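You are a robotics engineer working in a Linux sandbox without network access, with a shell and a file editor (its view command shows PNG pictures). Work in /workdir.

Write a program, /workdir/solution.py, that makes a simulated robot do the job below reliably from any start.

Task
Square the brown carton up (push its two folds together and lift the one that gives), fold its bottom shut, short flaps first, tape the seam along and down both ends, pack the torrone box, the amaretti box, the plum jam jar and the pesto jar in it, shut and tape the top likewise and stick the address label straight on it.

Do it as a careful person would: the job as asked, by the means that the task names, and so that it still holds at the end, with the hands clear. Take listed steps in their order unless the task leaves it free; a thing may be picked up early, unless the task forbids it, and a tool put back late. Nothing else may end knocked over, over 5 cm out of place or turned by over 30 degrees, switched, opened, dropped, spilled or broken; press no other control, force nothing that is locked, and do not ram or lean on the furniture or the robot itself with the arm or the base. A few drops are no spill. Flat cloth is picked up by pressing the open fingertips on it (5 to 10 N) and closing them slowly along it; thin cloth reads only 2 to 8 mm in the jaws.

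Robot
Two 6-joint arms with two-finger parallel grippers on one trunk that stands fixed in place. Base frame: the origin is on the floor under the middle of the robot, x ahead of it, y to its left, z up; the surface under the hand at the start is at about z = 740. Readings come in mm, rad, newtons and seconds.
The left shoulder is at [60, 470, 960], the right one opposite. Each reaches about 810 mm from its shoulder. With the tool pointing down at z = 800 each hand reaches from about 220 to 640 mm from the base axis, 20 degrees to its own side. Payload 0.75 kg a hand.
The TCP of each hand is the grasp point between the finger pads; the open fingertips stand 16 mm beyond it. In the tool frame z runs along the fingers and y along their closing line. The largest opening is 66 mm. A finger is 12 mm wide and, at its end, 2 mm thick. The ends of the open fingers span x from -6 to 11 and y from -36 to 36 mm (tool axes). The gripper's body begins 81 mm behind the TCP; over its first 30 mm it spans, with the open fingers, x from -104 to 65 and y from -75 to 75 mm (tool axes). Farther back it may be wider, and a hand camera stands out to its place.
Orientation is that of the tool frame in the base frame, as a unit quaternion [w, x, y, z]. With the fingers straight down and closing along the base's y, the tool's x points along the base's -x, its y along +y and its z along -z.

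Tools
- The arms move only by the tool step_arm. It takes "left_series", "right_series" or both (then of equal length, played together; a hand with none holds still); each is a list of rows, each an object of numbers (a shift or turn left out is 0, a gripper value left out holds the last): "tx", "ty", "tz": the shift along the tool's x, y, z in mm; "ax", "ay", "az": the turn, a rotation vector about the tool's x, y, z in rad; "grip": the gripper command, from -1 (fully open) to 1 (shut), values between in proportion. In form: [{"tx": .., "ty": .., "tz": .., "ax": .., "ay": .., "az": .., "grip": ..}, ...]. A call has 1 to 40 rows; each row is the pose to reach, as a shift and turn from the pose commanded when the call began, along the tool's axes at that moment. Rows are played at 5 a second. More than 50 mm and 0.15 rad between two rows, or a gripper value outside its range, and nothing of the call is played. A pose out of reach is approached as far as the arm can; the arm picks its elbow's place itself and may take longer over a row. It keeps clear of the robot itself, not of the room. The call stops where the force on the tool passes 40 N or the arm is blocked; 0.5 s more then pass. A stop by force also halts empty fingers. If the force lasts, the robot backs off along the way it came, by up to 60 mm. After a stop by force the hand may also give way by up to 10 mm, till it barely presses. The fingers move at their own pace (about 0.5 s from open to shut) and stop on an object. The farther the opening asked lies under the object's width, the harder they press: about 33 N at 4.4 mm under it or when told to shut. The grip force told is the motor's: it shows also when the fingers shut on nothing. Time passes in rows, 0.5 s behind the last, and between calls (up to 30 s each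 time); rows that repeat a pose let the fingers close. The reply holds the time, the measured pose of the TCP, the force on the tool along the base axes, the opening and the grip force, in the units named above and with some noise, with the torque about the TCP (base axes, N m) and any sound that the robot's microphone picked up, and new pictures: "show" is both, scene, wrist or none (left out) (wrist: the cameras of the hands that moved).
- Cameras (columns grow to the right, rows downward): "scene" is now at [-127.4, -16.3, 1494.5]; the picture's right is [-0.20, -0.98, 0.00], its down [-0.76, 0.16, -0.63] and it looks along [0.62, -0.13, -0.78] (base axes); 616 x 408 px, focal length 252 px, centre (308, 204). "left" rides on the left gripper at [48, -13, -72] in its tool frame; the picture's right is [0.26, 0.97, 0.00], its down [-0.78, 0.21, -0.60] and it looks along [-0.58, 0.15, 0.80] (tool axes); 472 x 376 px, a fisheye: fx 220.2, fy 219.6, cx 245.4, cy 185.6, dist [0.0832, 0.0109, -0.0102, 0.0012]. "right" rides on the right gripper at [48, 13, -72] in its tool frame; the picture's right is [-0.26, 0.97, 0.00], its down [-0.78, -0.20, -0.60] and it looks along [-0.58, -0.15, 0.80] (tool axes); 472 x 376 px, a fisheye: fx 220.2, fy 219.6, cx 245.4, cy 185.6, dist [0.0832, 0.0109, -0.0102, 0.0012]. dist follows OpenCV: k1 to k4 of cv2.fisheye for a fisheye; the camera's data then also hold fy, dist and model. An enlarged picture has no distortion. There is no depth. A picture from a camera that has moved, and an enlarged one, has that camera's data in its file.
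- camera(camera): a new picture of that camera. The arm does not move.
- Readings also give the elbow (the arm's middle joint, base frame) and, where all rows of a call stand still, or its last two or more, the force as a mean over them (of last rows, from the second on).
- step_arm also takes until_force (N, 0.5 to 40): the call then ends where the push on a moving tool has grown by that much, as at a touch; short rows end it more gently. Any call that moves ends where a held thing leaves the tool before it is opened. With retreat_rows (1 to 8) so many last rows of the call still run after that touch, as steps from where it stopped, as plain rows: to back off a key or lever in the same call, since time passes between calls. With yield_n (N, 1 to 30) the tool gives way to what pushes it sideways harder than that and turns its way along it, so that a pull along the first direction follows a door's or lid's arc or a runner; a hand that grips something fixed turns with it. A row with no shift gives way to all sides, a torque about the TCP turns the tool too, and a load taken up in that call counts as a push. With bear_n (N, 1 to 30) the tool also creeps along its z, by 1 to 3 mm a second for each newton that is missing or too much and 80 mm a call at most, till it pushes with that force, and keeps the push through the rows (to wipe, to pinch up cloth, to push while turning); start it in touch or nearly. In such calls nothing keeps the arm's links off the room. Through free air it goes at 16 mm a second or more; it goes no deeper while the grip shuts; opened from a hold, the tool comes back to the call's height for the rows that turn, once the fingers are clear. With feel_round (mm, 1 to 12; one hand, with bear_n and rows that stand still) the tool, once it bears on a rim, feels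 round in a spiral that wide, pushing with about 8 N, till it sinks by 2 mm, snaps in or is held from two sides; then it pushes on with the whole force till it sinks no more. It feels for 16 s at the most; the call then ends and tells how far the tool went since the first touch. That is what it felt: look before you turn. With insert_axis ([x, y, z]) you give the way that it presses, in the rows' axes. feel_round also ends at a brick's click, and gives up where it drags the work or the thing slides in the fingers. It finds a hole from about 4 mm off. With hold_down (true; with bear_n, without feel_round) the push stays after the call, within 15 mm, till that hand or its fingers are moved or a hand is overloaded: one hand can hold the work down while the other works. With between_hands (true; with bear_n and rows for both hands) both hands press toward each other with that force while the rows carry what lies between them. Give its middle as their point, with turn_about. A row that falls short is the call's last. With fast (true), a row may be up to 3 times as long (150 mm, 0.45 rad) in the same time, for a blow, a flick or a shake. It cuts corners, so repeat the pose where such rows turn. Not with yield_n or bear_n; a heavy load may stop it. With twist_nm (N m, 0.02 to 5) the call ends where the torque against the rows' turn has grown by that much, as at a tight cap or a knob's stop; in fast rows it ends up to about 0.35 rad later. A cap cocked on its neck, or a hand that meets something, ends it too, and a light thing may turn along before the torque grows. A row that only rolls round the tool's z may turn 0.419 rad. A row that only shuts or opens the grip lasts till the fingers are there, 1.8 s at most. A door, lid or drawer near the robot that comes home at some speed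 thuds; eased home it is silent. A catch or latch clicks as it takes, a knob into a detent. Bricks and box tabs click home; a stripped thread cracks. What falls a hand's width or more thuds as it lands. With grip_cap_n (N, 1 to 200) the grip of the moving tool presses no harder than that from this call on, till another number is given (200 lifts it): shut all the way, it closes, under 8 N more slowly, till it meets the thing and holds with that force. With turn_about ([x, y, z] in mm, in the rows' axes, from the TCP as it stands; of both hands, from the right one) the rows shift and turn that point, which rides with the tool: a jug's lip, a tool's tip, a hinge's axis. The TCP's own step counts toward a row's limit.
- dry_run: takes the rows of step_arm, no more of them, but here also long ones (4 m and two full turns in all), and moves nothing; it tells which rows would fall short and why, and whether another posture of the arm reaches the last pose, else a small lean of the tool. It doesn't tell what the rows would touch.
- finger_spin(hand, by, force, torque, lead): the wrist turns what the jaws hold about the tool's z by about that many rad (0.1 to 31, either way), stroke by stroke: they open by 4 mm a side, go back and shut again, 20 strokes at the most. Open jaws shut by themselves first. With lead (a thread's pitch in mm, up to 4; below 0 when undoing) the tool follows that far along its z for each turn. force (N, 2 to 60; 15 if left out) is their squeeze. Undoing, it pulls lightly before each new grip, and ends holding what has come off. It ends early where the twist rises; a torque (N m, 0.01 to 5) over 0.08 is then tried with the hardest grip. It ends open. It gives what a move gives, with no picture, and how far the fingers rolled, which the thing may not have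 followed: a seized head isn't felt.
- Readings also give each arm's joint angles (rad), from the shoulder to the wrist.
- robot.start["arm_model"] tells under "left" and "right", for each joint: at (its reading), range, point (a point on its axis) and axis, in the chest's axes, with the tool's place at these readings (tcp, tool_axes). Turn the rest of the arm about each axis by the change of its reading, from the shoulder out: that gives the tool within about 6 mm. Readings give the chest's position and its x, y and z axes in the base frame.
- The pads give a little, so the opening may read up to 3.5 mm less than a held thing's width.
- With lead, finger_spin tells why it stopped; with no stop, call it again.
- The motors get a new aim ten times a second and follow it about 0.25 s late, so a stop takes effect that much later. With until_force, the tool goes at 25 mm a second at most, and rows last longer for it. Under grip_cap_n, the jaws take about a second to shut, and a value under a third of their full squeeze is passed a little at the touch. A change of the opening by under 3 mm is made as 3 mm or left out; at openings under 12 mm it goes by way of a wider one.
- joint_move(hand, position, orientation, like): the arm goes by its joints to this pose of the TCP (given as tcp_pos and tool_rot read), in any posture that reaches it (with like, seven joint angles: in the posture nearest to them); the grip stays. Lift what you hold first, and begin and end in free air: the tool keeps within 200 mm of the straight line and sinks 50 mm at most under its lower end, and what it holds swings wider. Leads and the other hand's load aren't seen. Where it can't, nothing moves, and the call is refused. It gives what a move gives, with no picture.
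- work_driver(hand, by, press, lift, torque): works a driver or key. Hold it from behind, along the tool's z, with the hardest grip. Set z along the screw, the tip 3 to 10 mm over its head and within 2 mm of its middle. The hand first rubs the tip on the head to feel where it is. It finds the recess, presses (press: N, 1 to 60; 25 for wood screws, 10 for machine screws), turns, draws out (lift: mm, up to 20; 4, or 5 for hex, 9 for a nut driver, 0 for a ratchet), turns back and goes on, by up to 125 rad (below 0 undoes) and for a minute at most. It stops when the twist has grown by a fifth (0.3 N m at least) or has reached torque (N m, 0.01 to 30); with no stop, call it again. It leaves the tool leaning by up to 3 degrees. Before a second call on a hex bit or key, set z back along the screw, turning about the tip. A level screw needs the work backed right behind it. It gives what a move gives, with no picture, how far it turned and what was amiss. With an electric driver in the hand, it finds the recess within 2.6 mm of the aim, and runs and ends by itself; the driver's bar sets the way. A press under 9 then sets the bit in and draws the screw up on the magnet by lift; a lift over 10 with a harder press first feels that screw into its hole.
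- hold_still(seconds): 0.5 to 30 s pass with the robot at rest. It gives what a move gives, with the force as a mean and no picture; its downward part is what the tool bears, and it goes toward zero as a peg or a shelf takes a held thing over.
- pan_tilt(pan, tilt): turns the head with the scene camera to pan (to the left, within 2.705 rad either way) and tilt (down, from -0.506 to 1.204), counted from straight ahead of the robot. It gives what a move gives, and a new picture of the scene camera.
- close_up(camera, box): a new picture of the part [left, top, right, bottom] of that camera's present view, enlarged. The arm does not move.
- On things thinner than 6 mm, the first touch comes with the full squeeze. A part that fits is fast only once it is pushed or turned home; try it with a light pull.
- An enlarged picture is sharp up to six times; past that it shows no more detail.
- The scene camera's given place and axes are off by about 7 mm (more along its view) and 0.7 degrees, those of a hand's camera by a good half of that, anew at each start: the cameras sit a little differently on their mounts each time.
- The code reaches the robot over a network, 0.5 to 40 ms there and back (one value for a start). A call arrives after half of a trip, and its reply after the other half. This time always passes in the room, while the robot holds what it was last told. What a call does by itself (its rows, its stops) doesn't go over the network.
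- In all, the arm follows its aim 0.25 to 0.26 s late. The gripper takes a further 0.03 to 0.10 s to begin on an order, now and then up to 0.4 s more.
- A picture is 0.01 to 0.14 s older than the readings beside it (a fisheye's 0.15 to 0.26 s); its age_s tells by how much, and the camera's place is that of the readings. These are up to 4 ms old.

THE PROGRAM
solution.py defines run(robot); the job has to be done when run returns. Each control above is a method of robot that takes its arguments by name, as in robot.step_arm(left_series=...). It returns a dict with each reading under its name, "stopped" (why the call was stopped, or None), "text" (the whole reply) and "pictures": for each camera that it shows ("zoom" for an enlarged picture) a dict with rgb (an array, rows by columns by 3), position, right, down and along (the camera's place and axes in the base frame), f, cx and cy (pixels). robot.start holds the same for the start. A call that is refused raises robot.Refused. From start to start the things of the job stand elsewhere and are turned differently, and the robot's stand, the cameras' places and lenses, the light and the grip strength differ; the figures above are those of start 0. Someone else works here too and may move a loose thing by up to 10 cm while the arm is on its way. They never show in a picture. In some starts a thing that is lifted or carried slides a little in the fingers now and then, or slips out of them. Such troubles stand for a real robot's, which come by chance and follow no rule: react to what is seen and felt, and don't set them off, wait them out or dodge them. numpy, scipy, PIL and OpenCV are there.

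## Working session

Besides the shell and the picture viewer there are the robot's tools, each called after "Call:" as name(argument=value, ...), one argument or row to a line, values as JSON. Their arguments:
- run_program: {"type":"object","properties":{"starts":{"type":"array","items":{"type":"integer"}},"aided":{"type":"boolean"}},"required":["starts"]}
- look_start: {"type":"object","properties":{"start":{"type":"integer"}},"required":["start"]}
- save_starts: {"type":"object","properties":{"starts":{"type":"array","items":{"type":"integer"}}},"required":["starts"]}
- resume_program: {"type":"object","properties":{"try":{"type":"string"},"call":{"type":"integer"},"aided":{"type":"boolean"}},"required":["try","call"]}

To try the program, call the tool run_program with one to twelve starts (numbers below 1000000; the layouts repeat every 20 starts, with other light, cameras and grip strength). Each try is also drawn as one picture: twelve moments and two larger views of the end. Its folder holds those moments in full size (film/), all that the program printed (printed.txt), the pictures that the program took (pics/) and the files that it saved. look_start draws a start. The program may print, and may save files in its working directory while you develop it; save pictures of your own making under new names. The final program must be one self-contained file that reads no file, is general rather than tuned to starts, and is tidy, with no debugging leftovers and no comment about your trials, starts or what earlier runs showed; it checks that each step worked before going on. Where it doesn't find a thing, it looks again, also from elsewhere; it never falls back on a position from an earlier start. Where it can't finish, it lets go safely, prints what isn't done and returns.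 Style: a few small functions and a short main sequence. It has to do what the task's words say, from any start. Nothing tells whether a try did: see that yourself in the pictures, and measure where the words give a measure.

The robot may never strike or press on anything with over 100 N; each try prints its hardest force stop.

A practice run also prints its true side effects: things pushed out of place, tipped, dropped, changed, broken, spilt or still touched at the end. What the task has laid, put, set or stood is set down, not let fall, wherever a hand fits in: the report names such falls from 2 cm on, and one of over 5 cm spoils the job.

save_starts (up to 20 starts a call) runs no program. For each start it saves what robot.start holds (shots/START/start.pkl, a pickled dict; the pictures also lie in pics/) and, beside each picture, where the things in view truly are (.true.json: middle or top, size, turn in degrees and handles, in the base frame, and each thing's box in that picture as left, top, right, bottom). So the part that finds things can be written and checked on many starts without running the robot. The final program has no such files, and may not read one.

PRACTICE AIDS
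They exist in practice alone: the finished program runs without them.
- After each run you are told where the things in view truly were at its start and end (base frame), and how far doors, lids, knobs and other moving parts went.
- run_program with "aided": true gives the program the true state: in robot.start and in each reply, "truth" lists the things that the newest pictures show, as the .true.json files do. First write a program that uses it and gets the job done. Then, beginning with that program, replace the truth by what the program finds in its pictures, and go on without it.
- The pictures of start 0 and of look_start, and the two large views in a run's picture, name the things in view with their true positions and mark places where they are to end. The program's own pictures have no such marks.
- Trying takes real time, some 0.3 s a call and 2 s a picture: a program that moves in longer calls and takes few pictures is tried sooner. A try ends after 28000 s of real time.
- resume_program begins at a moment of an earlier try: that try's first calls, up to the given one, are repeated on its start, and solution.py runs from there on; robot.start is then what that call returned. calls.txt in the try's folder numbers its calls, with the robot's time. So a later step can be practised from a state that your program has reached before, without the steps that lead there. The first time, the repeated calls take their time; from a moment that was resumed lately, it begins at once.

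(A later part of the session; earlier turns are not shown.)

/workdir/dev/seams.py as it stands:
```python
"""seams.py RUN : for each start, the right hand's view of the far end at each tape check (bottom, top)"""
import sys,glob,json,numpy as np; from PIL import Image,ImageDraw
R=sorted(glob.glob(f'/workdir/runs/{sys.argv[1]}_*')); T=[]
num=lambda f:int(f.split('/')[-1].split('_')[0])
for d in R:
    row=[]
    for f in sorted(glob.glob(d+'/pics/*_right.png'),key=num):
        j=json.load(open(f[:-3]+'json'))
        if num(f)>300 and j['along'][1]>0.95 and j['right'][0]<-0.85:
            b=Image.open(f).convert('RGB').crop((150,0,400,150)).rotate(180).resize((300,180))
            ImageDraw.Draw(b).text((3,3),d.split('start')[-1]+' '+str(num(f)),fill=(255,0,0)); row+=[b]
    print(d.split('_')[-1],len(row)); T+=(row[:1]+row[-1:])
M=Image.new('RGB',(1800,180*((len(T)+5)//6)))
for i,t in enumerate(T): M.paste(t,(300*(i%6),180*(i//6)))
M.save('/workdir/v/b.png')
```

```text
truly, at the end (base frame, mm): brown carton middle [409.0, -151.0, 797.0], turned -57.0 degrees; address label middle [378.0, -182.0, 855.0], turned -148.0 degrees; red tape gun middle [442.0, -500.0, 769.0], turned 6.0 degrees; brown carton right top flap middle [381.0, -262.0, 848.0], turned to 92.3 degrees (shut 90.0, open 0.0); brown carton right wall middle [405.0, -296.0, 797.0], turned to 87.6 degrees (shut 90.0, open 0.0); brown carton back top flap middle [309.0, -222.0, 853.0], turned to 90.2 degrees (shut 90.0, open 0.0); brown carton front top flap middle [374.0, -173.0, 853.0], turned to 90.3 degrees (shut 90.0, open 0.0); brown carton back wall middle [274.0, -244.0, 797.0], turned to 92.4 degrees (shut 90.0, open 0.0); brown carton left top flap middle [302.0, -132.0, 849.0], turned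 to 90.0 degrees (shut 90.0, open 0.0); label feeder middle [532.0, 173.0, 777.0], turned -90.0 degrees; leaflet middle [625.0, -162.0, 873.0], turned -95.0 degrees
truly, parts that move: brown carton left wall turns from 90 (shut) to 0 (open) degrees: 2 at the start, 2 to 135 on the way, 87.6 at the end; brown carton left bottom flap turns from 90 (shut) to 0 (open) degrees: 0 at the start, 0 to 160.6 on the way, 89.7 at the end; brown carton front bottom flap turns from 90 (shut) to 0 (open) degrees: 0 at the start, 0 to 90.5 on the way, 90 at the end; brown carton left top flap turns from 90 (shut) to 0 (open) degrees: 0 at the start, -106.3 to 143.8 on the way, 90 at the end; brown carton front top flap turns from 90 (shut) to 0 (open) degrees: 0 at the start, -103.8 to 90.3 on the way, 90.3 at the end; brown carton back wall turns from 90 (shut) to 0 (open) degrees: 178 at the start, 45 to 178 on the way, 92.4 at the end; brown carton back bottom flap turns from 90 (shut) to 0 (open) degrees: 0 at the start, 0 to 90.6 on the way, 90 at the end; brown carton back top flap turns from 90 (shut) to 0 (open) degrees: 0 at the start, -103.2 to 90.3 on the way, 90.2 at the end
The carton is packed, taped and labelled.

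start 327: the program ran to its end; ended at 1284 s after 896 calls; force stops 0; side effects: none; picture: runs/121_start327/film.png
truly, at the start (base frame, mm): brown carton middle [445.0, -120.0, 742.0], turned -90.0 degrees; torrone box middle [485.0, 195.0, 755.0], turned 174.0 degrees; brown carton inside top [395.0, -120.0, 823.0], turned -90.0 degrees; amaretti box middle [493.0, 90.0, 758.0], turned -89.0 degrees; plum jam jar middle [405.0, 52.0, 770.0], turned 144.0 degrees; pesto jar middle [337.0, 182.0, 770.0], turned -23.0 degrees; address label middle [605.0, 90.0, 815.0], turned -90.0 degrees; brown carton left bottom flap middle [353.0, -85.0, 748.0], turned to 0.0 degrees (shut 90.0, open 0.0); brown carton front bottom flap middle [349.0, -120.0, 742.0], turned to 0.0 degrees (shut 90.0, open 0.0); brown carton back bottom flap middle [349.0, -280.0, 751.0], turned to 0.0 degrees (shut 90.0, open 0.0); brown carton left wall middle [445.0, -85.0, 748.0], turned to 2.0 degrees (shut 90.0, open 0.0); brown carton back wall middle [445.0, -280.0, 751.0], turned to 178.0 degrees (shut 90.0, open 0.0); brown carton left top flap middle [537.0, -85.0, 748.0], turned to 0.0 degrees (shut 90.0, open 0.0); brown carton front top flap middle [541.0, -120.0, 742.0], turned to 0.0 degrees (shut 90.0, open 0.0); brown carton back top flap middle [541.0, -280.0, 751.0], turned to 0.0 degrees (shut 90.0, open 0.0); label feeder middle [631.0, 90.0, 777.0], turned -90.0 degrees
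truly, at the end (base frame, mm): brown carton middle [429.0, -157.0, 797.0], turned -58.0 degrees; address label middle [397.0, -185.0, 855.0], turned -148.0 degrees; brown carton right top flap middle [401.0, -269.0, 847.0], turned to 92.3 degrees (shut 90.0, open 0.0); red tape gun middle [469.0, -497.0, 769.0], turned 8.0 degrees; brown carton right wall middle [424.0, -302.0, 797.0], turned to 87.6 degrees (shut 90.0, open 0.0); brown carton back top flap middle [329.0, -228.0, 853.0], turned to 90.1 degrees (shut 90.0, open 0.0); brown carton back wall middle [294.0, -249.0, 797.0], turned to 92.4 degrees (shut 90.0, open 0.0); brown carton front top flap middle [395.0, -179.0, 853.0], turned to 90.3 degrees (shut 90.0, open 0.0); brown carton left top flap middle [323.0, -138.0, 849.0], turned to 90.0 degrees (shut 90.0, open 0.0); brown carton left wall middle [300.0, -104.0, 797.0], turned to 87.6 degrees (shut 90.0, open 0.0)
truly, parts that move: brown carton left bottom flap turns from 90 (shut) to 0 (open) degrees: 0 at the start, 0 to 162.4 on the way, 89.7 at the end; brown carton front bottom flap turns from 90 (shut) to 0 (open) degrees: 0 at the start, 0 to 90.5 on the way, 90 at the end; brown carton back bottom flap turns from 90 (shut) to 0 (open) degrees: 0 at the start, 0 to 90.5 on the way, 90 at the end; brown carton left wall turns from 90 (shut) to 0 (open) degrees: 2 at the start, 2 to 135 on the way, 87.6 at the end; brown carton back wall turns from 90 (shut) to 0 (open) degrees: 178 at the start, 45 to 178 on the way, 92.4 at the end; brown carton left top flap turns from 90 (shut) to 0 (open) degrees: 0 at the start, -109 to 143.9 on the way, 90 at the end; brown carton front top flap turns from 90 (shut) to 0 (open) degrees: 0 at the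 start, -105.7 to 90.3 on the way, 90.3 at the end; brown carton back top flap turns from 90 (shut) to 0 (open) degrees: 0 at the start, -107.2 to 90.3 on the way, 90.1 at the end
The carton is packed, taped and labelled.

start 328: the program ran to its end; ended at 1294 s after 899 calls; force stops 0; side effects: none; picture: runs/121_start328/film.png
truly, at the start (base frame, mm): brown carton middle [345.0, -170.0, 742.0], turned -90.0 degrees; torrone box middle [272.0, 0.0, 755.0], turned -12.0 degrees; brown carton inside top [295.0, -170.0, 823.0], turned -90.0 degrees; amaretti box middle [393.0, 40.0, 758.0], turned -89.0 degrees; plum jam jar middle [376.0, 163.0, 770.0], turned -15.0 degrees; pesto jar middle [238.0, 108.0, 770.0], turned -164.0 degrees; address label middle [505.0, 40.0, 815.0], turned -90.0 degrees; label feeder middle [531.0, 40.0, 777.0], turned -90.0 degrees; brown carton left wall middle [345.0, -135.0, 748.0], turned to 2.0 degrees (shut 90.0, open 0.0); brown carton left top flap middle [437.0, -135.0, 748.0], turned to 0.0 degrees (shut 90.0, open 0.0); brown carton front top flap middle [441.0, -170.0, 742.0], turned to 0.0 degrees (shut 90.0, open 0.0); brown carton back wall middle [345.0, -330.0, 751.0], turned to 178.0 degrees (shut 90.0, open 0.0); brown carton left bottom flap middle [253.0, -135.0, 748.0], turned to 0.0 degrees (shut 90.0, open 0.0); brown carton back top flap middle [441.0, -330.0, 751.0], turned to 0.0 degrees (shut 90.0, open 0.0); brown carton front bottom flap middle [249.0, -170.0, 742.0], turned to 0.0 degrees (shut 90.0, open 0.0); brown carton back bottom flap middle [249.0, -330.0, 751.0], turned to 0.0 degrees (shut 90.0, open 0.0)
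truly, at the end (base frame, mm): brown carton middle [406.0, -147.0, 797.0], turned -56.0 degrees; address label middle [374.0, -176.0, 855.0], turned -146.0 degrees; red tape gun middle [369.0, -547.0, 769.0], turned 9.0 degrees; brown carton right top flap middle [381.0, -259.0, 848.0], turned to 92.2 degrees (shut 90.0, open 0.0); brown carton right wall middle [405.0, -292.0, 797.0], turned to 87.7 degrees (shut 90.0, open 0.0); brown carton back top flap middle [307.0, -221.0, 853.0], turned to 90.2 degrees (shut 90.0, open 0.0); brown carton back wall middle [274.0, -244.0, 797.0], turned to 92.3 degrees (shut 90.0, open 0.0); brown carton front top flap middle [372.0, -170.0, 853.0], turned to 90.3 degrees (shut 90.0, open 0.0); brown carton left top flap middle [298.0, -131.0, 849.0], turned to 90.0 degrees (shut 90.0, open 0.0)
truly, parts that move: brown carton left wall turns from 90 (shut) to 0 (open) degrees: 2 at the start, 2 to 135 on the way, 87.7 at the end; brown carton left top flap turns from 90 (shut) to 0 (open) degrees: 0 at the start, -109.8 to 143.5 on the way, 90 at the end; brown carton front top flap turns from 90 (shut) to 0 (open) degrees: 0 at the start, -105.7 to 90.3 on the way, 90.3 at the end; brown carton back wall turns from 90 (shut) to 0 (open) degrees: 178 at the start, 45 to 178 on the way, 92.3 at the end; brown carton left bottom flap turns from 90 (shut) to 0 (open) degrees: 0 at the start, 0 to 162 on the way, 89.7 at the end; brown carton back top flap turns from 90 (shut) to 0 (open) degrees: 0 at the start, -103.5 to 90.4 on the way, 90.2 at the end; brown carton front bottom flap turns from 90 (shut) to 0 (open) degrees: 0 at the start, 0 to 90.5 on the way, 90 at the end; brown carton back bottom flap turns from 90 (shut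) to 0 (open) degrees: 0 at the start, 0 to 90.6 on the way, 90 at the end
The carton is packed, taped and labelled.

start 329: the program ran to its end; ended at 1330 s after 916 calls; force stops 0; side effects: none; picture: runs/121_start329/film.png
truly, at the start (base frame, mm): brown carton middle [459.0, -55.0, 742.0], turned -91.0 degrees; torrone box middle [362.0, 163.0, 755.0], turned -100.0 degrees; brown carton inside top [409.0, -54.0, 823.0], turned -91.0 degrees; amaretti box middle [469.0, 149.0, 758.0], turned -90.0 degrees; plum jam jar middle [280.0, 98.0, 770.0], turned 72.0 degrees; pesto jar middle [277.0, 253.0, 770.0], turned -102.0 degrees; address label middle [601.0, 145.0, 815.0], turned -63.0 degrees; brown carton left bottom flap middle [367.0, -19.0, 748.0], turned to 0.0 degrees (shut 90.0, open 0.0); brown carton front bottom flap middle [362.0, -54.0, 742.0], turned to 0.0 degrees (shut 90.0, open 0.0); brown carton left wall middle [459.0, -20.0, 748.0], turned to 2.0 degrees (shut 90.0, open 0.0); brown carton back bottom flap middle [360.0, -213.0, 751.0], turned to 0.0 degrees (shut 90.0, open 0.0); brown carton back wall middle [456.0, -215.0, 751.0], turned to 178.0 degrees (shut 90.0, open 0.0); brown carton left top flap middle [552.0, -22.0, 748.0], turned to 0.0 degrees (shut 90.0, open 0.0); brown carton front top flap middle [555.0, -57.0, 742.0], turned to 0.0 degrees (shut 90.0, open 0.0); label feeder middle [624.0, 157.0, 777.0], turned -63.0 degrees; brown carton back top flap middle [552.0, -217.0, 751.0], turned to 0.0 degrees (shut 90.0, open 0.0)
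truly, at the end (base frame, mm): brown carton middle [409.0, -152.0, 797.0], turned -58.0 degrees; address label middle [377.0, -181.0, 855.0], turned -148.0 degrees; red tape gun middle [443.0, -490.0, 769.0], turned 35.0 degrees; brown carton right top flap middle [381.0, -264.0, 848.0], turned to 92.2 degrees (shut 90.0, open 0.0); brown carton right wall middle [404.0, -297.0, 797.0], turned to 87.7 degrees (shut 90.0, open 0.0); brown carton back top flap middle [308.0, -223.0, 853.0], turned to 90.2 degrees (shut 90.0, open 0.0); brown carton front top flap middle [374.0, -174.0, 853.0], turned to 90.3 degrees (shut 90.0, open 0.0); brown carton back wall middle [274.0, -245.0, 797.0], turned to 92.3 degrees (shut 90.0, open 0.0); brown carton left top flap middle [302.0, -133.0, 849.0], turned to 90.0 degrees (shut 90.0, open 0.0)
truly, parts that move: brown carton left bottom flap turns from 90 (shut) to 0 (open) degrees: 0 at the start, 0 to 160.9 on the way, 89.7 at the end; brown carton front bottom flap turns from 90 (shut) to 0 (open) degrees: 0 at the start, -0.7 to 90.5 on the way, 90 at the end; brown carton left wall turns from 90 (shut) to 0 (open) degrees: 2 at the start, 2 to 135 on the way, 87.7 at the end; brown carton back bottom flap turns from 90 (shut) to 0 (open) degrees: 0 at the start, -0.8 to 90.6 on the way, 90 at the end; brown carton back wall turns from 90 (shut) to 0 (open) degrees: 178 at the start, 45 to 178 on the way, 92.3 at the end; brown carton left top flap turns from 90 (shut) to 0 (open) degrees: 0 at the start, -107.5 to 143.6 on the way, 90 at the end; brown carton front top flap turns from 90 (shut) to 0 (open) degrees: 0 at the start, -107.8 to 90.3 on the way, 90.3 at the end; brown carton back top flap turns from 90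 (shut) to 0 (open) degrees: 0 at the start, -103.6 to 90.4 on the way, 90.2 at the end
The carton is packed, taped and labelled.

start 330: the program ran to its end; ended at 1286 s after 877 calls; force stops 0; side effects: none; picture: runs/121_start330/film.png
truly, at the start (base frame, mm): brown carton middle [345.0, -155.0, 742.0], turned -71.0 degrees; torrone box middle [410.0, 77.0, 755.0], turned -87.0 degrees; brown carton inside top [298.0, -171.0, 823.0], turned -71.0 degrees; amaretti box middle [430.0, 256.0, 758.0], turned 142.0 degrees; plum jam jar middle [287.0, 43.0, 770.0], turned -85.0 degrees; pesto jar middle [267.0, 129.0, 770.0], turned -108.0 degrees; address label middle [580.0, 117.0, 815.0], turned -76.0 degrees; brown carton left wall middle [334.0, -122.0, 748.0], turned to 2.0 degrees (shut 90.0, open 0.0); brown carton left top flap middle [421.0, -92.0, 748.0], turned to 0.0 degrees (shut 90.0, open 0.0); brown carton front top flap middle [436.0, -124.0, 742.0], turned to 0.0 degrees (shut 90.0, open 0.0); brown carton back wall middle [396.0, -306.0, 751.0], turned to 178.0 degrees (shut 90.0, open 0.0); brown carton left bottom flap middle [246.0, -151.0, 748.0], turned to 0.0 degrees (shut 90.0, open 0.0); brown carton front bottom flap middle [253.0, -185.0, 742.0], turned to 0.0 degrees (shut 90.0, open 0.0); brown carton back top flap middle [487.0, -276.0, 751.0], turned to 0.0 degrees (shut 90.0, open 0.0); brown carton back bottom flap middle [304.0, -337.0, 751.0], turned to 0.0 degrees (shut 90.0, open 0.0); label feeder middle [606.0, 123.0, 777.0], turned -76.0 degrees
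truly, at the end (base frame, mm): brown carton middle [408.0, -152.0, 797.0], turned -59.0 degrees; address label middle [376.0, -178.0, 855.0], turned -149.0 degrees; brown carton right top flap middle [378.0, -263.0, 848.0], turned to 92.2 degrees (shut 90.0, open 0.0); red tape gun middle [458.0, -510.0, 769.0], turned 16.0 degrees; brown carton right wall middle [401.0, -297.0, 797.0], turned to 87.7 degrees (shut 90.0, open 0.0); brown carton back top flap middle [307.0, -221.0, 853.0], turned to 90.2 degrees (shut 90.0, open 0.0); brown carton front top flap middle [374.0, -173.0, 853.0], turned to 90.3 degrees (shut 90.0, open 0.0); brown carton back wall middle [272.0, -242.0, 797.0], turned to 92.3 degrees (shut 90.0, open 0.0); brown carton left top flap middle [302.0, -131.0, 849.0], turned to 90.0 degrees (shut 90.0, open 0.0)
truly, parts that move: brown carton left wall turns from 90 (shut) to 0 (open) degrees: 2 at the start, 2 to 135 on the way, 87.7 at the end; brown carton left top flap turns from 90 (shut) to 0 (open) degrees: 0 at the start, -108.7 to 143.6 on the way, 90 at the end; brown carton front top flap turns from 90 (shut) to 0 (open) degrees: 0 at the start, -106.7 to 90.3 on the way, 90.3 at the end; brown carton back wall turns from 90 (shut) to 0 (open) degrees: 178 at the start, 45 to 178 on the way, 92.3 at the end; brown carton left bottom flap turns from 90 (shut) to 0 (open) degrees: 0 at the start, 0 to 161 on the way, 89.7 at the end; brown carton front bottom flap turns from 90 (shut) to 0 (open) degrees: 0 at the start, 0 to 90.5 on the way, 90 at the end; brown carton back top flap turns from 90 (shut) to 0 (open) degrees: 0 at the start, -108.3 to 90.3 on the way, 90.2 at the end; brown carton back bottom flap turns from 90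 (shut) to 0 (open) degrees: 0 at the start, 0 to 90.6 on the way, 90 at the end
The carton is packed, taped and labelled.

start 337: the program ran to its end; ended at 1283 s after 884 calls; force stops 0; side effects: none; picture: runs/121_start337/film.png
truly, at the start (base frame, mm): brown carton middle [345.0, -170.0, 742.0], turned -90.0 degrees; torrone box middle [310.0, 45.0, 755.0], turned -89.0 degrees; brown carton inside top [295.0, -170.0, 823.0], turned -90.0 degrees; amaretti box middle [393.0, 40.0, 758.0], turned -89.0 degrees; plum jam jar middle [223.0, 106.0, 770.0], turned 140.0 degrees; pesto jar middle [308.0, 180.0, 770.0], turned 1.0 degrees; address label middle [505.0, 40.0, 815.0], turned -90.0 degrees; label feeder middle [531.0, 40.0, 777.0], turned -90.0 degrees; brown carton left wall middle [345.0, -135.0, 748.0], turned to 2.0 degrees (shut 90.0, open 0.0); brown carton left top flap middle [437.0, -135.0, 748.0], turned to 0.0 degrees (shut 90.0, open 0.0); brown carton left bottom flap middle [253.0, -135.0, 748.0], turned to 0.0 degrees (shut 90.0, open 0.0); brown carton front bottom flap middle [249.0, -170.0, 742.0], turned to 0.0 degrees (shut 90.0, open 0.0); brown carton front top flap middle [441.0, -170.0, 742.0], turned to 0.0 degrees (shut 90.0, open 0.0); brown carton back bottom flap middle [249.0, -330.0, 751.0], turned to 0.0 degrees (shut 90.0, open 0.0); brown carton back wall middle [345.0, -330.0, 751.0], turned to 178.0 degrees (shut 90.0, open 0.0); brown carton back top flap middle [441.0, -330.0, 751.0], turned to 0.0 degrees (shut 90.0, open 0.0)
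truly, at the end (base frame, mm): brown carton middle [404.0, -153.0, 797.0], turned -57.0 degrees; address label middle [374.0, -180.0, 855.0], turned -148.0 degrees; red tape gun middle [369.0, -549.0, 769.0], turned 9.0 degrees; brown carton right top flap middle [377.0, -265.0, 847.0], turned to 92.3 degrees (shut 90.0, open 0.0); brown carton right wall middle [401.0, -298.0, 797.0], turned to 87.6 degrees (shut 90.0, open 0.0); brown carton back top flap middle [304.0, -225.0, 853.0], turned to 90.0 degrees (shut 90.0, open 0.0); brown carton front top flap middle [370.0, -175.0, 853.0], turned to 90.3 degrees (shut 90.0, open 0.0); brown carton back wall middle [270.0, -247.0, 797.0], turned to 92.4 degrees (shut 90.0, open 0.0); brown carton left top flap middle [297.0, -135.0, 849.0], turned to 90.0 degrees (shut 90.0, open 0.0)
truly, parts that move: brown carton left wall turns from 90 (shut) to 0 (open) degrees: 2 at the start, 2 to 135 on the way, 87.6 at the end; brown carton left top flap turns from 90 (shut) to 0 (open) degrees: 0 at the start, -109.5 to 143.8 on the way, 90 at the end; brown carton left bottom flap turns from 90 (shut) to 0 (open) degrees: 0 at the start, 0 to 161.6 on the way, 89.7 at the end; brown carton front bottom flap turns from 90 (shut) to 0 (open) degrees: 0 at the start, 0 to 90.5 on the way, 90 at the end; brown carton front top flap turns from 90 (shut) to 0 (open) degrees: 0 at the start, -105.2 to 90.3 on the way, 90.3 at the end; brown carton back bottom flap turns from 90 (shut) to 0 (open) degrees: 0 at the start, 0 to 90.6 on the way, 90 at the end; brown carton back wall turns from 90 (shut) to 0 (open) degrees: 178 at the start, 45 to 178 on the way, 92.4 at the end; brown carton back top flap turns from 90 (shut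) to 0 (open) degrees: 0 at the start, -103.5 to 90.3 on the way, 90 at the end
The carton is packed, taped and labelled.
```

```bash
cd /workdir; python3 dev/ends.py 121; python3 dev/seams.py 121; for d in runs/121_start*; do echo $d $(ls $d/pics/*.png | wc -l) $(ls $d/pics | grep scene.png | tr '\n' ' '); done; cat dev/ends.py
```

```text
start320 2
start321 2
start322 2
start323 2
start324 2
start325 2
start326 2
start327 2
start328 2
start329 2
start330 2
start337 2
runs/121_start320 191 000_scene.png 003_scene.png 004_scene.png 006_scene.png 007_scene.png 009_scene.png 023_scene.png 122_scene.png 124_scene.png 126_scene.png 128_scene.png 130_scene.png 132_scene.png 134_scene.png
runs/121_start321 182 000_scene.png 003_scene.png 004_scene.png 006_scene.png 107_scene.png 109_scene.png 111_scene.png 113_scene.png 115_scene.png 117_scene.png 119_scene.png
runs/121_start322 185 000_scene.png 003_scene.png 004_scene.png 006_scene.png 112_scene.png 114_scene.png 116_scene.png 118_scene.png 120_scene.png 122_scene.png 124_scene.png
runs/121_start323 185 000_scene.png 003_scene.png 004_scene.png 006_scene.png 105_scene.png 107_scene.png 109_scene.png 111_scene.png 113_scene.png 115_scene.png 117_scene.png
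runs/121_start324 185 000_scene.png 003_scene.png 004_scene.png 006_scene.png 111_scene.png 113_scene.png 115_scene.png 117_scene.png 119_scene.png 121_scene.png 123_scene.png
runs/121_start325 193 000_scene.png 003_scene.png 004_scene.png 006_scene.png 107_scene.png 109_scene.png 111_scene.png 113_scene.png 115_scene.png 117_scene.png 119_scene.png 254_scene.png
runs/121_start326 187 000_scene.png 003_scene.png 004_scene.png 006_scene.png 008_scene.png 009_scene.png 011_scene.png 116_scene.png 118_scene.png 120_scene.png 122_scene.png 124_scene.png 126_scene.png 128_scene.png
runs/121_start327 185 000_scene.png 003_scene.png 004_scene.png 006_scene.png 113_scene.png 115_scene.png 117_scene.png 119_scene.png 121_scene.png 123_scene.png 125_scene.png
runs/121_start328 190 000_scene.png 003_scene.png 004_scene.png 006_scene.png 106_scene.png 108_scene.png 110_scene.png 112_scene.png 114_scene.png 116_scene.png 118_scene.png 645_scene.png
runs/121_start329 193 000_scene.png 003_scene.png 004_scene.png 006_scene.png 109_scene.png 111_scene.png 113_scene.png 115_scene.png 117_scene.png 119_scene.png 121_scene.png 715_scene.png
runs/121_start330 183 000_scene.png 003_scene.png 004_scene.png 006_scene.png 110_scene.png 112_scene.png 114_scene.png 116_scene.png 118_scene.png 120_scene.png 122_scene.png
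runs/121_start337 185 000_scene.png 003_scene.png 004_scene.png 006_scene.png 105_scene.png 107_scene.png 109_scene.png 111_scene.png 113_scene.png 115_scene.png 117_scene.png
"""ends.py RUN : montage of each start's end view"""
import sys,glob; from PIL import Image,ImageDraw
R=sorted(glob.glob(f'/workdir/runs/{sys.argv[1]}_*')); T=[]
for d in R:
    im=Image.open(sorted(glob.glob(d+'/film/*.png'))[-1]).convert('RGB'); w,h=im.size
    import json,numpy as np
    Z=sorted(glob.glob(d+'/pics/*_zoom.png'),key=lambda f:int(f.split('/')[-1].split('_')[0]))
    def card(f):
        a=np.asarray(Image.open(f).convert('RGB')).astype(int); return ((a[...,0]-a[...,2]>25)&(a[...,0]<1.6*a[...,1])).mean()
    big=[f for f in Z[-14:] if .16<card(f)]
    f=min(big[-3:],key=card) if big else Z[-1]
    t=Image.open(f).convert('RGB').resize((462,306)); ImageDraw.Draw(t).text((4,4),d.split('start')[-1]+' '+f.split('/')[-1],fill=(255,255,0)); T.append(t)
M=Image.new('RGB',(462*4,306*((len(T)+3)//4)))
for i,t in enumerate(T): M.paste(t,(462*(i%4),306*(i//4)))
M.save('/workdir/v/a.png')
```

View /workdir/v/a.png

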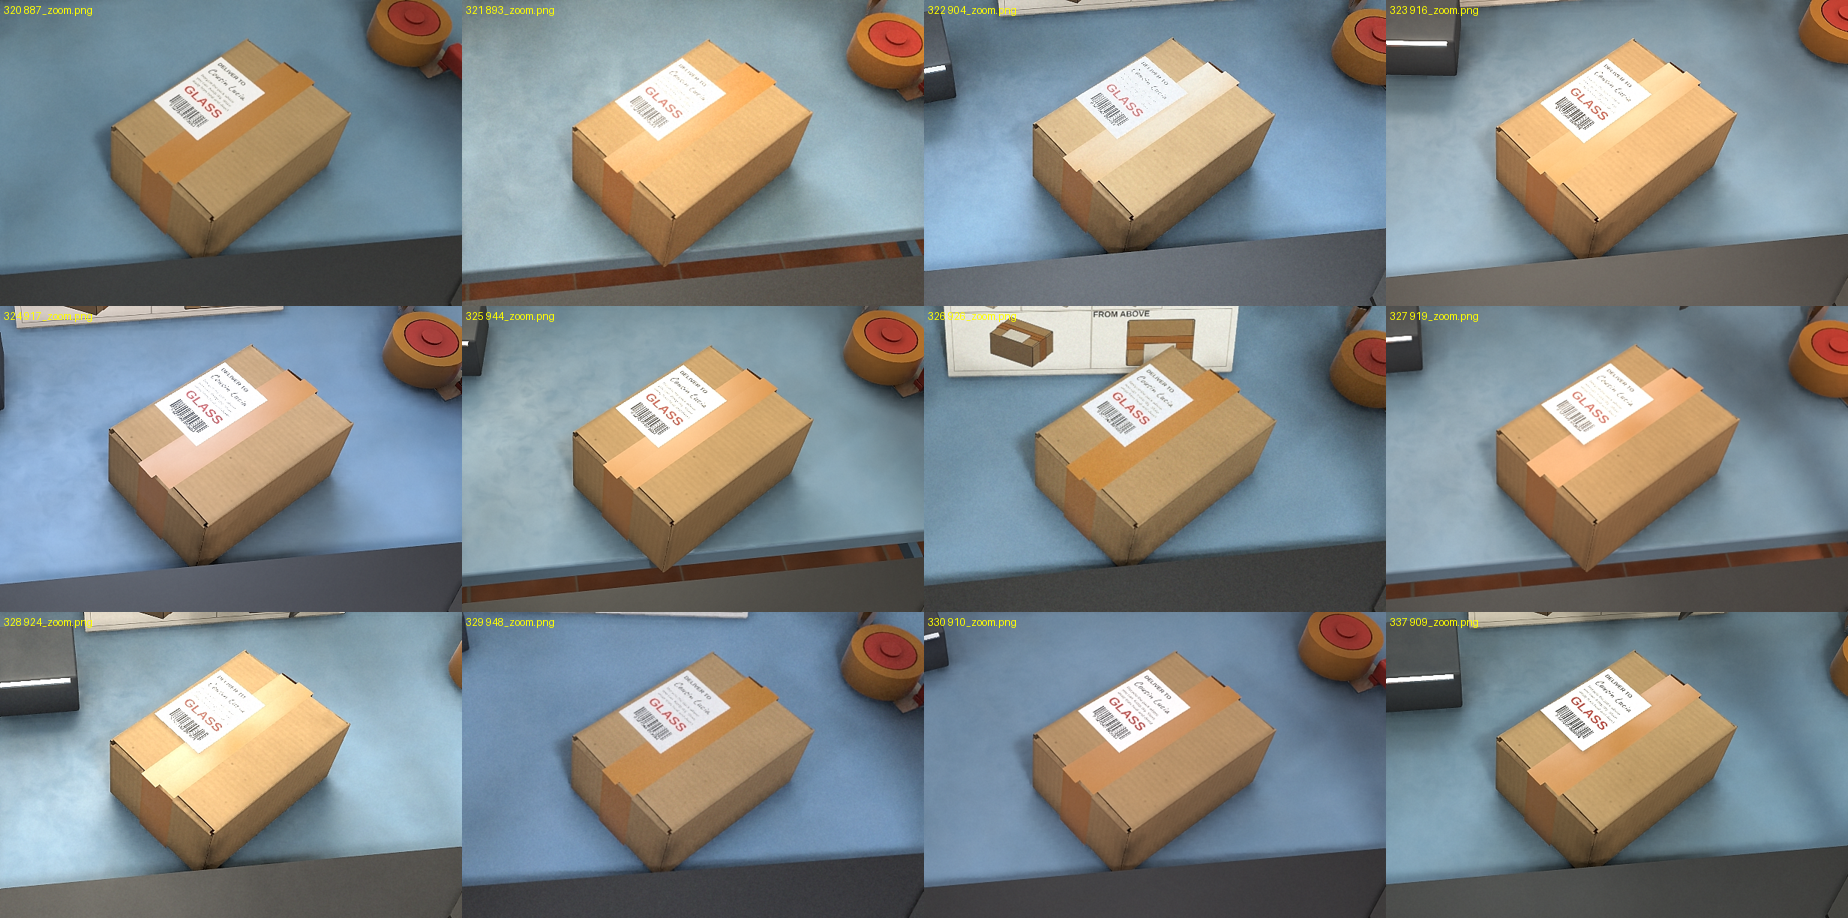

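View /workdir/v/b.png

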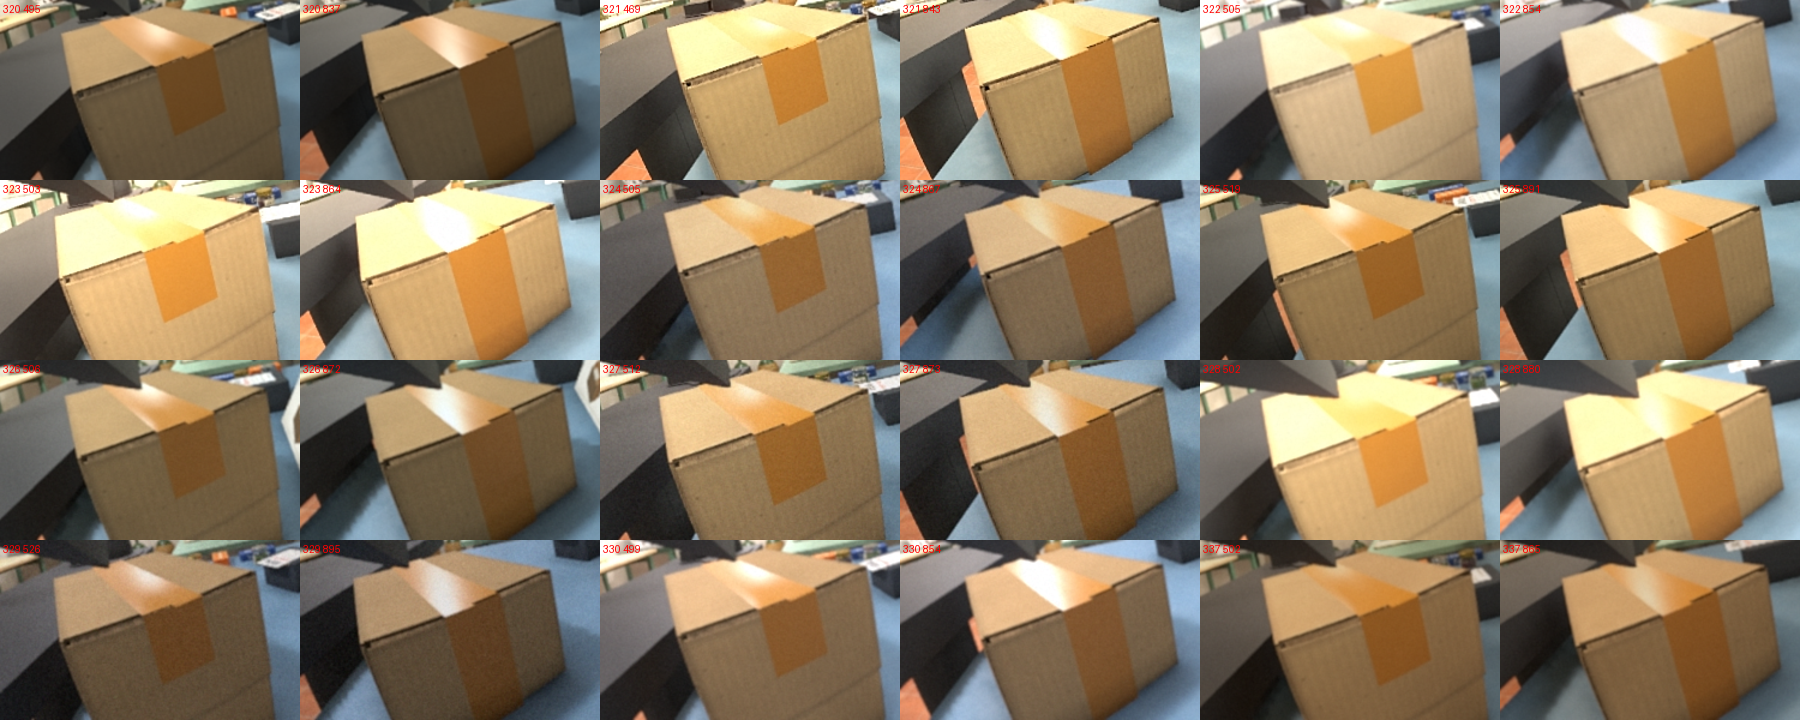

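```bash
cd /workdir; ls dev; for s in 325 328 329; do echo == $s; cat runs/121_start$s/printed.txt | head; done; grep -c . runs/121_start325/calls.txt; sed -n 245,258p runs/121_start325/calls.txt | cut -c1-200; echo; sed -n 636,648p runs/121_start328/calls.txt | cut -c1-200; echo;  sed -n 706,718p runs/121_start329/calls.txt | cut -c1-200; grep -l "left the tool\|thud" runs/121_start*/calls.txt; ls runs/121_start325 runs/121_start325/film
```

```text
__pycache__
after.py
air.py
arrive.py
base.py
cal.pkl
calib.py
calls.py
drops.py
droptest.py
ed.py
ends.py
exp_in.py
exp_lay.py
fake.py
farflap.py
fitarm.py
flap2.py
flap3.py
flap4.py
flap5.py
flapdata.py
flaptest.py
fric.py
geo.py
goodsdata.py
goodstest.py
gundata.py
gunerr.py
guns.pkl
guntest.py
guntest2.py
gunx.py
harness.py
heights.py
holdsearch.py
interrupt.py
jarcol.py
jardata.py
jarfeat.pkl
jarmask.py
jarmask2.py
jars.pkl
jartest.py
jartest2.py
jartest3.py
jartest4.py
jartest5.py
jartest6.py
jumps.py
kin.py
labelf.py
labeltest.py
lay.py
look.py
looktest.py
lying.py
lying1.py
mask.py
motion.py
moved.py
moved1.py
ov.py
pics.py
plot.py
r271.py
scan.py
scan2.py
scan3.py
scan4.py
seams.py
searchtest.py
shove.py
slips.py
sol.py
stress.py
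stroke.py
t1.py
t115.py
t2.py
t271.py
t3.py
t303.py
t303b.py
t303c.py
t4.py
t5.py
t6.py
t7.py
t8.py
tapeprof.py
tapetest.py
tcal.py
tfind.py
vision.py
world.py
worlds20.py
== 325
The carton is packed, taped and labelled.
== 328
The carton is packed, taped and labelled.
== 329
The carton is packed, taped and labelled.
910
245 249.8 s step_arm
246 250.5 s step_arm
247 251.4 s step_arm
248 253.2 s step_arm
249 254.5 s step_arm
250 255.5 s hold_still
251 255.5 s camera
252 256.9 s step_arm
253 256.9 s close_up
254 259.5 s joint_move
255 260.6 s joint_move
256 263.1 s joint_move
257 263.1 s close_up
258 264.3 s step_arm

636 907.5 s step_arm
637 908.5 s hold_still
638 908.5 s camera
639 909.7 s step_arm
640 911.0 s step_arm
641 913.5 s step_arm
642 918.1 s step_arm
643 919.0 s step_arm
644 919.7 s step_arm
645 920.7 s step_arm
646 921.6 s step_arm
647 923.4 s step_arm
648 925.5 s step_arm

706 1005.3 s step_arm
707 1006.0 s step_arm
708 1006.9 s step_arm
709 1007.6 s step_arm
710 1008.5 s step_arm
711 1009.5 s step_arm
712 1010.4 s step_arm
713 1011.4 s step_arm
714 1024.9 s hold_still
715 1029.1 s step_arm
716 1029.1 s close_up
717 1033.0 s close_up
718 1033.4 s close_up
runs/121_start325:
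calls.txt
film
film.png
pics
printed.txt
solution.py

runs/121_start325/film:
00_0s.png
01_34s.png
02_101s.png
03_116s.png
04_182s.png
05_271s.png
06_439s.png
07_546s.png
08_674s.png
09_836s.png
10_1094s.png
11_1300s.png
```

```bash
cd /workdir; cat > dev/packed.py <<'E'
"""packed.py RUN : montage of the last close view into the open, packed carton"""
import sys,glob,numpy as np; from PIL import Image,ImageDraw
R=sorted(glob.glob(f'/workdir/runs/{sys.argv[1]}_*')); T=[]
for d in R:
    Z=sorted(glob.glob(d+'/pics/*_zoom.png'),key=lambda f:int(f.split('/')[-1].split('_')[0]))
    print(d[-3:],[int(f.split('/')[-1].split('_')[0]) for f in Z if int(f.split('/')[-1].split('_')[0])>600])
E
python3 dev/packed.py 121; ls runs/121_start325/pics | grep png | sed -n 60,90p | tr '\n' ' '; grep -n "def pack" -A45 dev/sol.py | head -120
```

```text
320 [605, 612, 613, 636, 644, 645, 666, 667, 688, 692, 716, 717, 718, 722, 741, 742, 743, 751, 758, 759, 780, 785, 790, 799, 814, 826, 833, 834, 839, 840, 854, 855, 876, 879, 887, 888, 889]
321 [617, 626, 627, 652, 653, 674, 678, 702, 703, 704, 709, 716, 724, 743, 744, 745, 754, 761, 762, 781, 785, 791, 803, 819, 831, 839, 840, 845, 846, 862, 863, 882, 885, 893, 894, 895]
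322 [616, 623, 624, 646, 654, 655, 677, 678, 702, 706, 730, 731, 732, 736, 755, 756, 757, 766, 773, 774, 795, 800, 803, 815, 831, 843, 850, 851, 856, 857, 874, 875, 893, 896, 904, 905, 906]
323 [615, 624, 625, 651, 661, 662, 686, 687, 712, 716, 740, 741, 742, 746, 765, 766, 768, 775, 782, 783, 803, 807, 812, 823, 842, 853, 860, 861, 866, 867, 884, 885, 905, 908, 916, 917, 918]
324 [618, 624, 625, 653, 662, 663, 688, 689, 713, 717, 741, 742, 743, 747, 766, 767, 768, 777, 784, 785, 806, 811, 816, 827, 844, 856, 863, 864, 869, 870, 885, 886, 906, 909, 917, 918, 919]
325 [602, 604, 605, 631, 640, 641, 666, 676, 677, 701, 702, 728, 732, 756, 757, 758, 762, 781, 782, 783, 792, 799, 800, 812, 813, 814, 833, 836, 839, 850, 869, 880, 887, 888, 893, 894, 911, 912, 933, 936, 944, 945, 946]
326 [620, 628, 629, 655, 664, 665, 692, 693, 717, 721, 744, 745, 747, 751, 770, 771, 772, 780, 787, 788, 811, 816, 821, 831, 849, 861, 868, 869, 874, 875, 893, 894, 915, 918, 926, 927, 928]
327 [623, 629, 630, 656, 663, 664, 691, 692, 718, 722, 746, 747, 748, 752, 771, 772, 773, 782, 789, 790, 811, 816, 821, 833, 851, 862, 869, 870, 875, 876, 894, 895, 916, 919, 927, 928, 929]
328 [615, 624, 625, 644, 646, 670, 679, 680, 702, 703, 728, 732, 755, 756, 757, 762, 781, 782, 783, 791, 798, 799, 820, 824, 827, 840, 857, 869, 876, 877, 882, 883, 900, 901, 921, 924, 932, 933, 934]
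329 [608, 610, 611, 637, 646, 647, 670, 677, 678, 701, 702, 713, 714, 716, 741, 745, 770, 771, 772, 776, 796, 797, 798, 805, 812, 813, 836, 840, 845, 855, 873, 884, 891, 892, 897, 898, 916, 917, 937, 940, 948, 949, 950]
330 [611, 618, 619, 642, 650, 651, 675, 676, 700, 704, 727, 728, 729, 733, 752, 753, 755, 763, 770, 771, 793, 797, 802, 814, 832, 843, 850, 851, 856, 857, 877, 878, 899, 902, 910, 911, 912]
337 [618, 626, 627, 651, 660, 661, 686, 687, 710, 714, 738, 739, 740, 744, 764, 765, 766, 773, 780, 781, 803, 807, 812, 823, 842, 853, 860, 861, 867, 868, 884, 885, 906, 909, 918, 919, 920]
177_zoom.png 181_left.png 185_left.png 202_left.png 203_zoom.png 208_left.png 213_left.png 229_left.png 230_zoom.png 235_left.png 243_left.png 245_zoom.png 253_zoom.png 254_scene.png 255_zoom.png 259_left.png 263_left.png 280_left.png 283_zoom.png 287_zoom.png 296_zoom.png 297_zoom.png 299_zoom.png 304_zoom.png 323_zoom.png 328_zoom.png 342_zoom.png 349_zoom.png 355_zoom.png 358_zoom.png 359_zoom.png 1998:def pack(rig, thing, place):
1999-    """Sets the thing down at a place in the carton; the fingers close along the seam."""
2000-    arm, carton = rig.left, rig.carton
2001-
2002-    def path(grasp, turn):
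2003-        hand = at(z=grasp[2, 3]) @ rz(turn) @ DOWN
2004-        start, entry, goal = thing.pose @ grasp, carton.pose @ at(y=90, z=172) @ hand, carton.pose @ place @ hand
2005-        above = carton.pose @ at(place[0, 3], max(place[1, 3], -15), 125) @ hand
2006-        low = blend(goal, above, 0.25)
2007-        return [HOVER @ start, start, at(z=172) @ start, entry, above, low, at(z=-1.5) @ goal, above]
2008-
2009-    def best_way():
2010-        ways = (path(*choice) for choice in product(thing.grasps(True), (0, 180)))
2011-        ways = (way for way in ways if all(rig.room({arm: part}, thing) > -8 for part in (way[1:3], way[4:7])))
2012-        return roomiest(rig, arm, ways, thing, carton)
2013-
2014-    rig.rest(arm)
2015-    rig.find(carton)
2016-    rig.find(thing)
2017-    if thing.fallen or best_way()[0] < -8:
2018-        set_aside(rig, thing, corners(carton.solid(carton.x)))
2019-    room, way = best_way()
2020-    check(room > -8, f'the hand cannot take the {thing.name} into the carton')
2021-    try:
2022-        carry(rig, arm, thing, way)
2023-    except Trouble:
2024-        if arm.holds or norm((arm.pose - way[-2])[:2, 3]) > 40:
2025-            raise
2026-        feel_for(rig, arm, thing, *way[-2:])
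2027-    thing.x = None
2028-    rig.play({arm: [way[3], at(y=140) @ way[3]]})
2029-
2030-
2031-def push_to_end(rig, arm, box):
2032-    """With the shut fingers of the hand on that side, pushes a packed box from its flap's edge to the end wall."""
2033-    start, end = 28 - box.thickness / 2, LENGTH / 2 - box.thickness - 6
2034-    rig.rest()
2035-    rig.find(rig.carton)
2036-    way = [rig.carton.pose @ at(y=y * arm.side, z=z) @ DOWN
2037-           for y, z in ((150, 190), (start, 175), (start, 28), (end, 28), (end - 10, 28))]
2038-    rig.grip([arm], 0)
2039-    rig.travel({arm: way})
2040-    rig.reach({arm: way[1:3]}, speed=120)
2041-    rig.play({arm: way[3:]}, speed=40, touch=True)
2042-    rig.play({arm: way[1::-1]})
2043-# ------------------------------------------------------------------------------------------------ tape and label
```

```bash
cd /workdir; cat > dev/packed.py <<'E'
"""packed.py RUN : montage of the close view into the open, packed carton"""
import sys,glob,numpy as np; from PIL import Image,ImageDraw
R=sorted(glob.glob(f'/workdir/runs/{sys.argv[1]}_*')); T=[]
for d in R:
    N=sorted(int(f.split('/')[-1].split('_')[0]) for f in glob.glob(d+'/pics/*_zoom.png'))
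    N=[n for n in N if n>N[-1]-230]
    k=next(i for i in range(1,len(N)-3) if N[i+2]-N[i]<=3 and N[i]-N[i-1]>18 and N[i-1]-N[i-2]==4)
    f=glob.glob(f'{d}/pics/{N[k]:03d}_zoom.png')[0]
    t=Image.open(f).convert('RGB').resize((462,306)); ImageDraw.Draw(t).text((4,4),d.split('start')[-1]+' '+f.split('/')[-1],fill=(255,255,0)); T.append(t)
M=Image.new('RGB',(462*4,306*((len(T)+3)//4)))
for i,t in enumerate(T): M.paste(t,(462*(i%4),306*(i//4)))
M.save('/workdir/v/c.png')
E
python3 dev/packed.py 121
python3 - <<'E'
from PIL import Image,ImageDraw
F=['325/pics/245_zoom','325/pics/253_zoom','325/pics/254_scene','325/pics/255_zoom','328/pics/625_zoom','328/pics/644_zoom','328/pics/645_scene','328/pics/646_zoom','329/pics/702_zoom','329/pics/714_zoom','329/pics/715_scene','329/pics/716_zoom']
M=Image.new('RGB',(462*4,306*3))
for i,f in enumerate(F):
    t=Image.open('/workdir/runs/121_start'+f+'.png').convert('RGB').resize((462,306)); ImageDraw.Draw(t).text((4,4),f,fill=(255,255,0)); M.paste(t,(462*(i%4),306*(i//4)))
M.save('/workdir/v/d.png')
E
```

```text
(no output)
```

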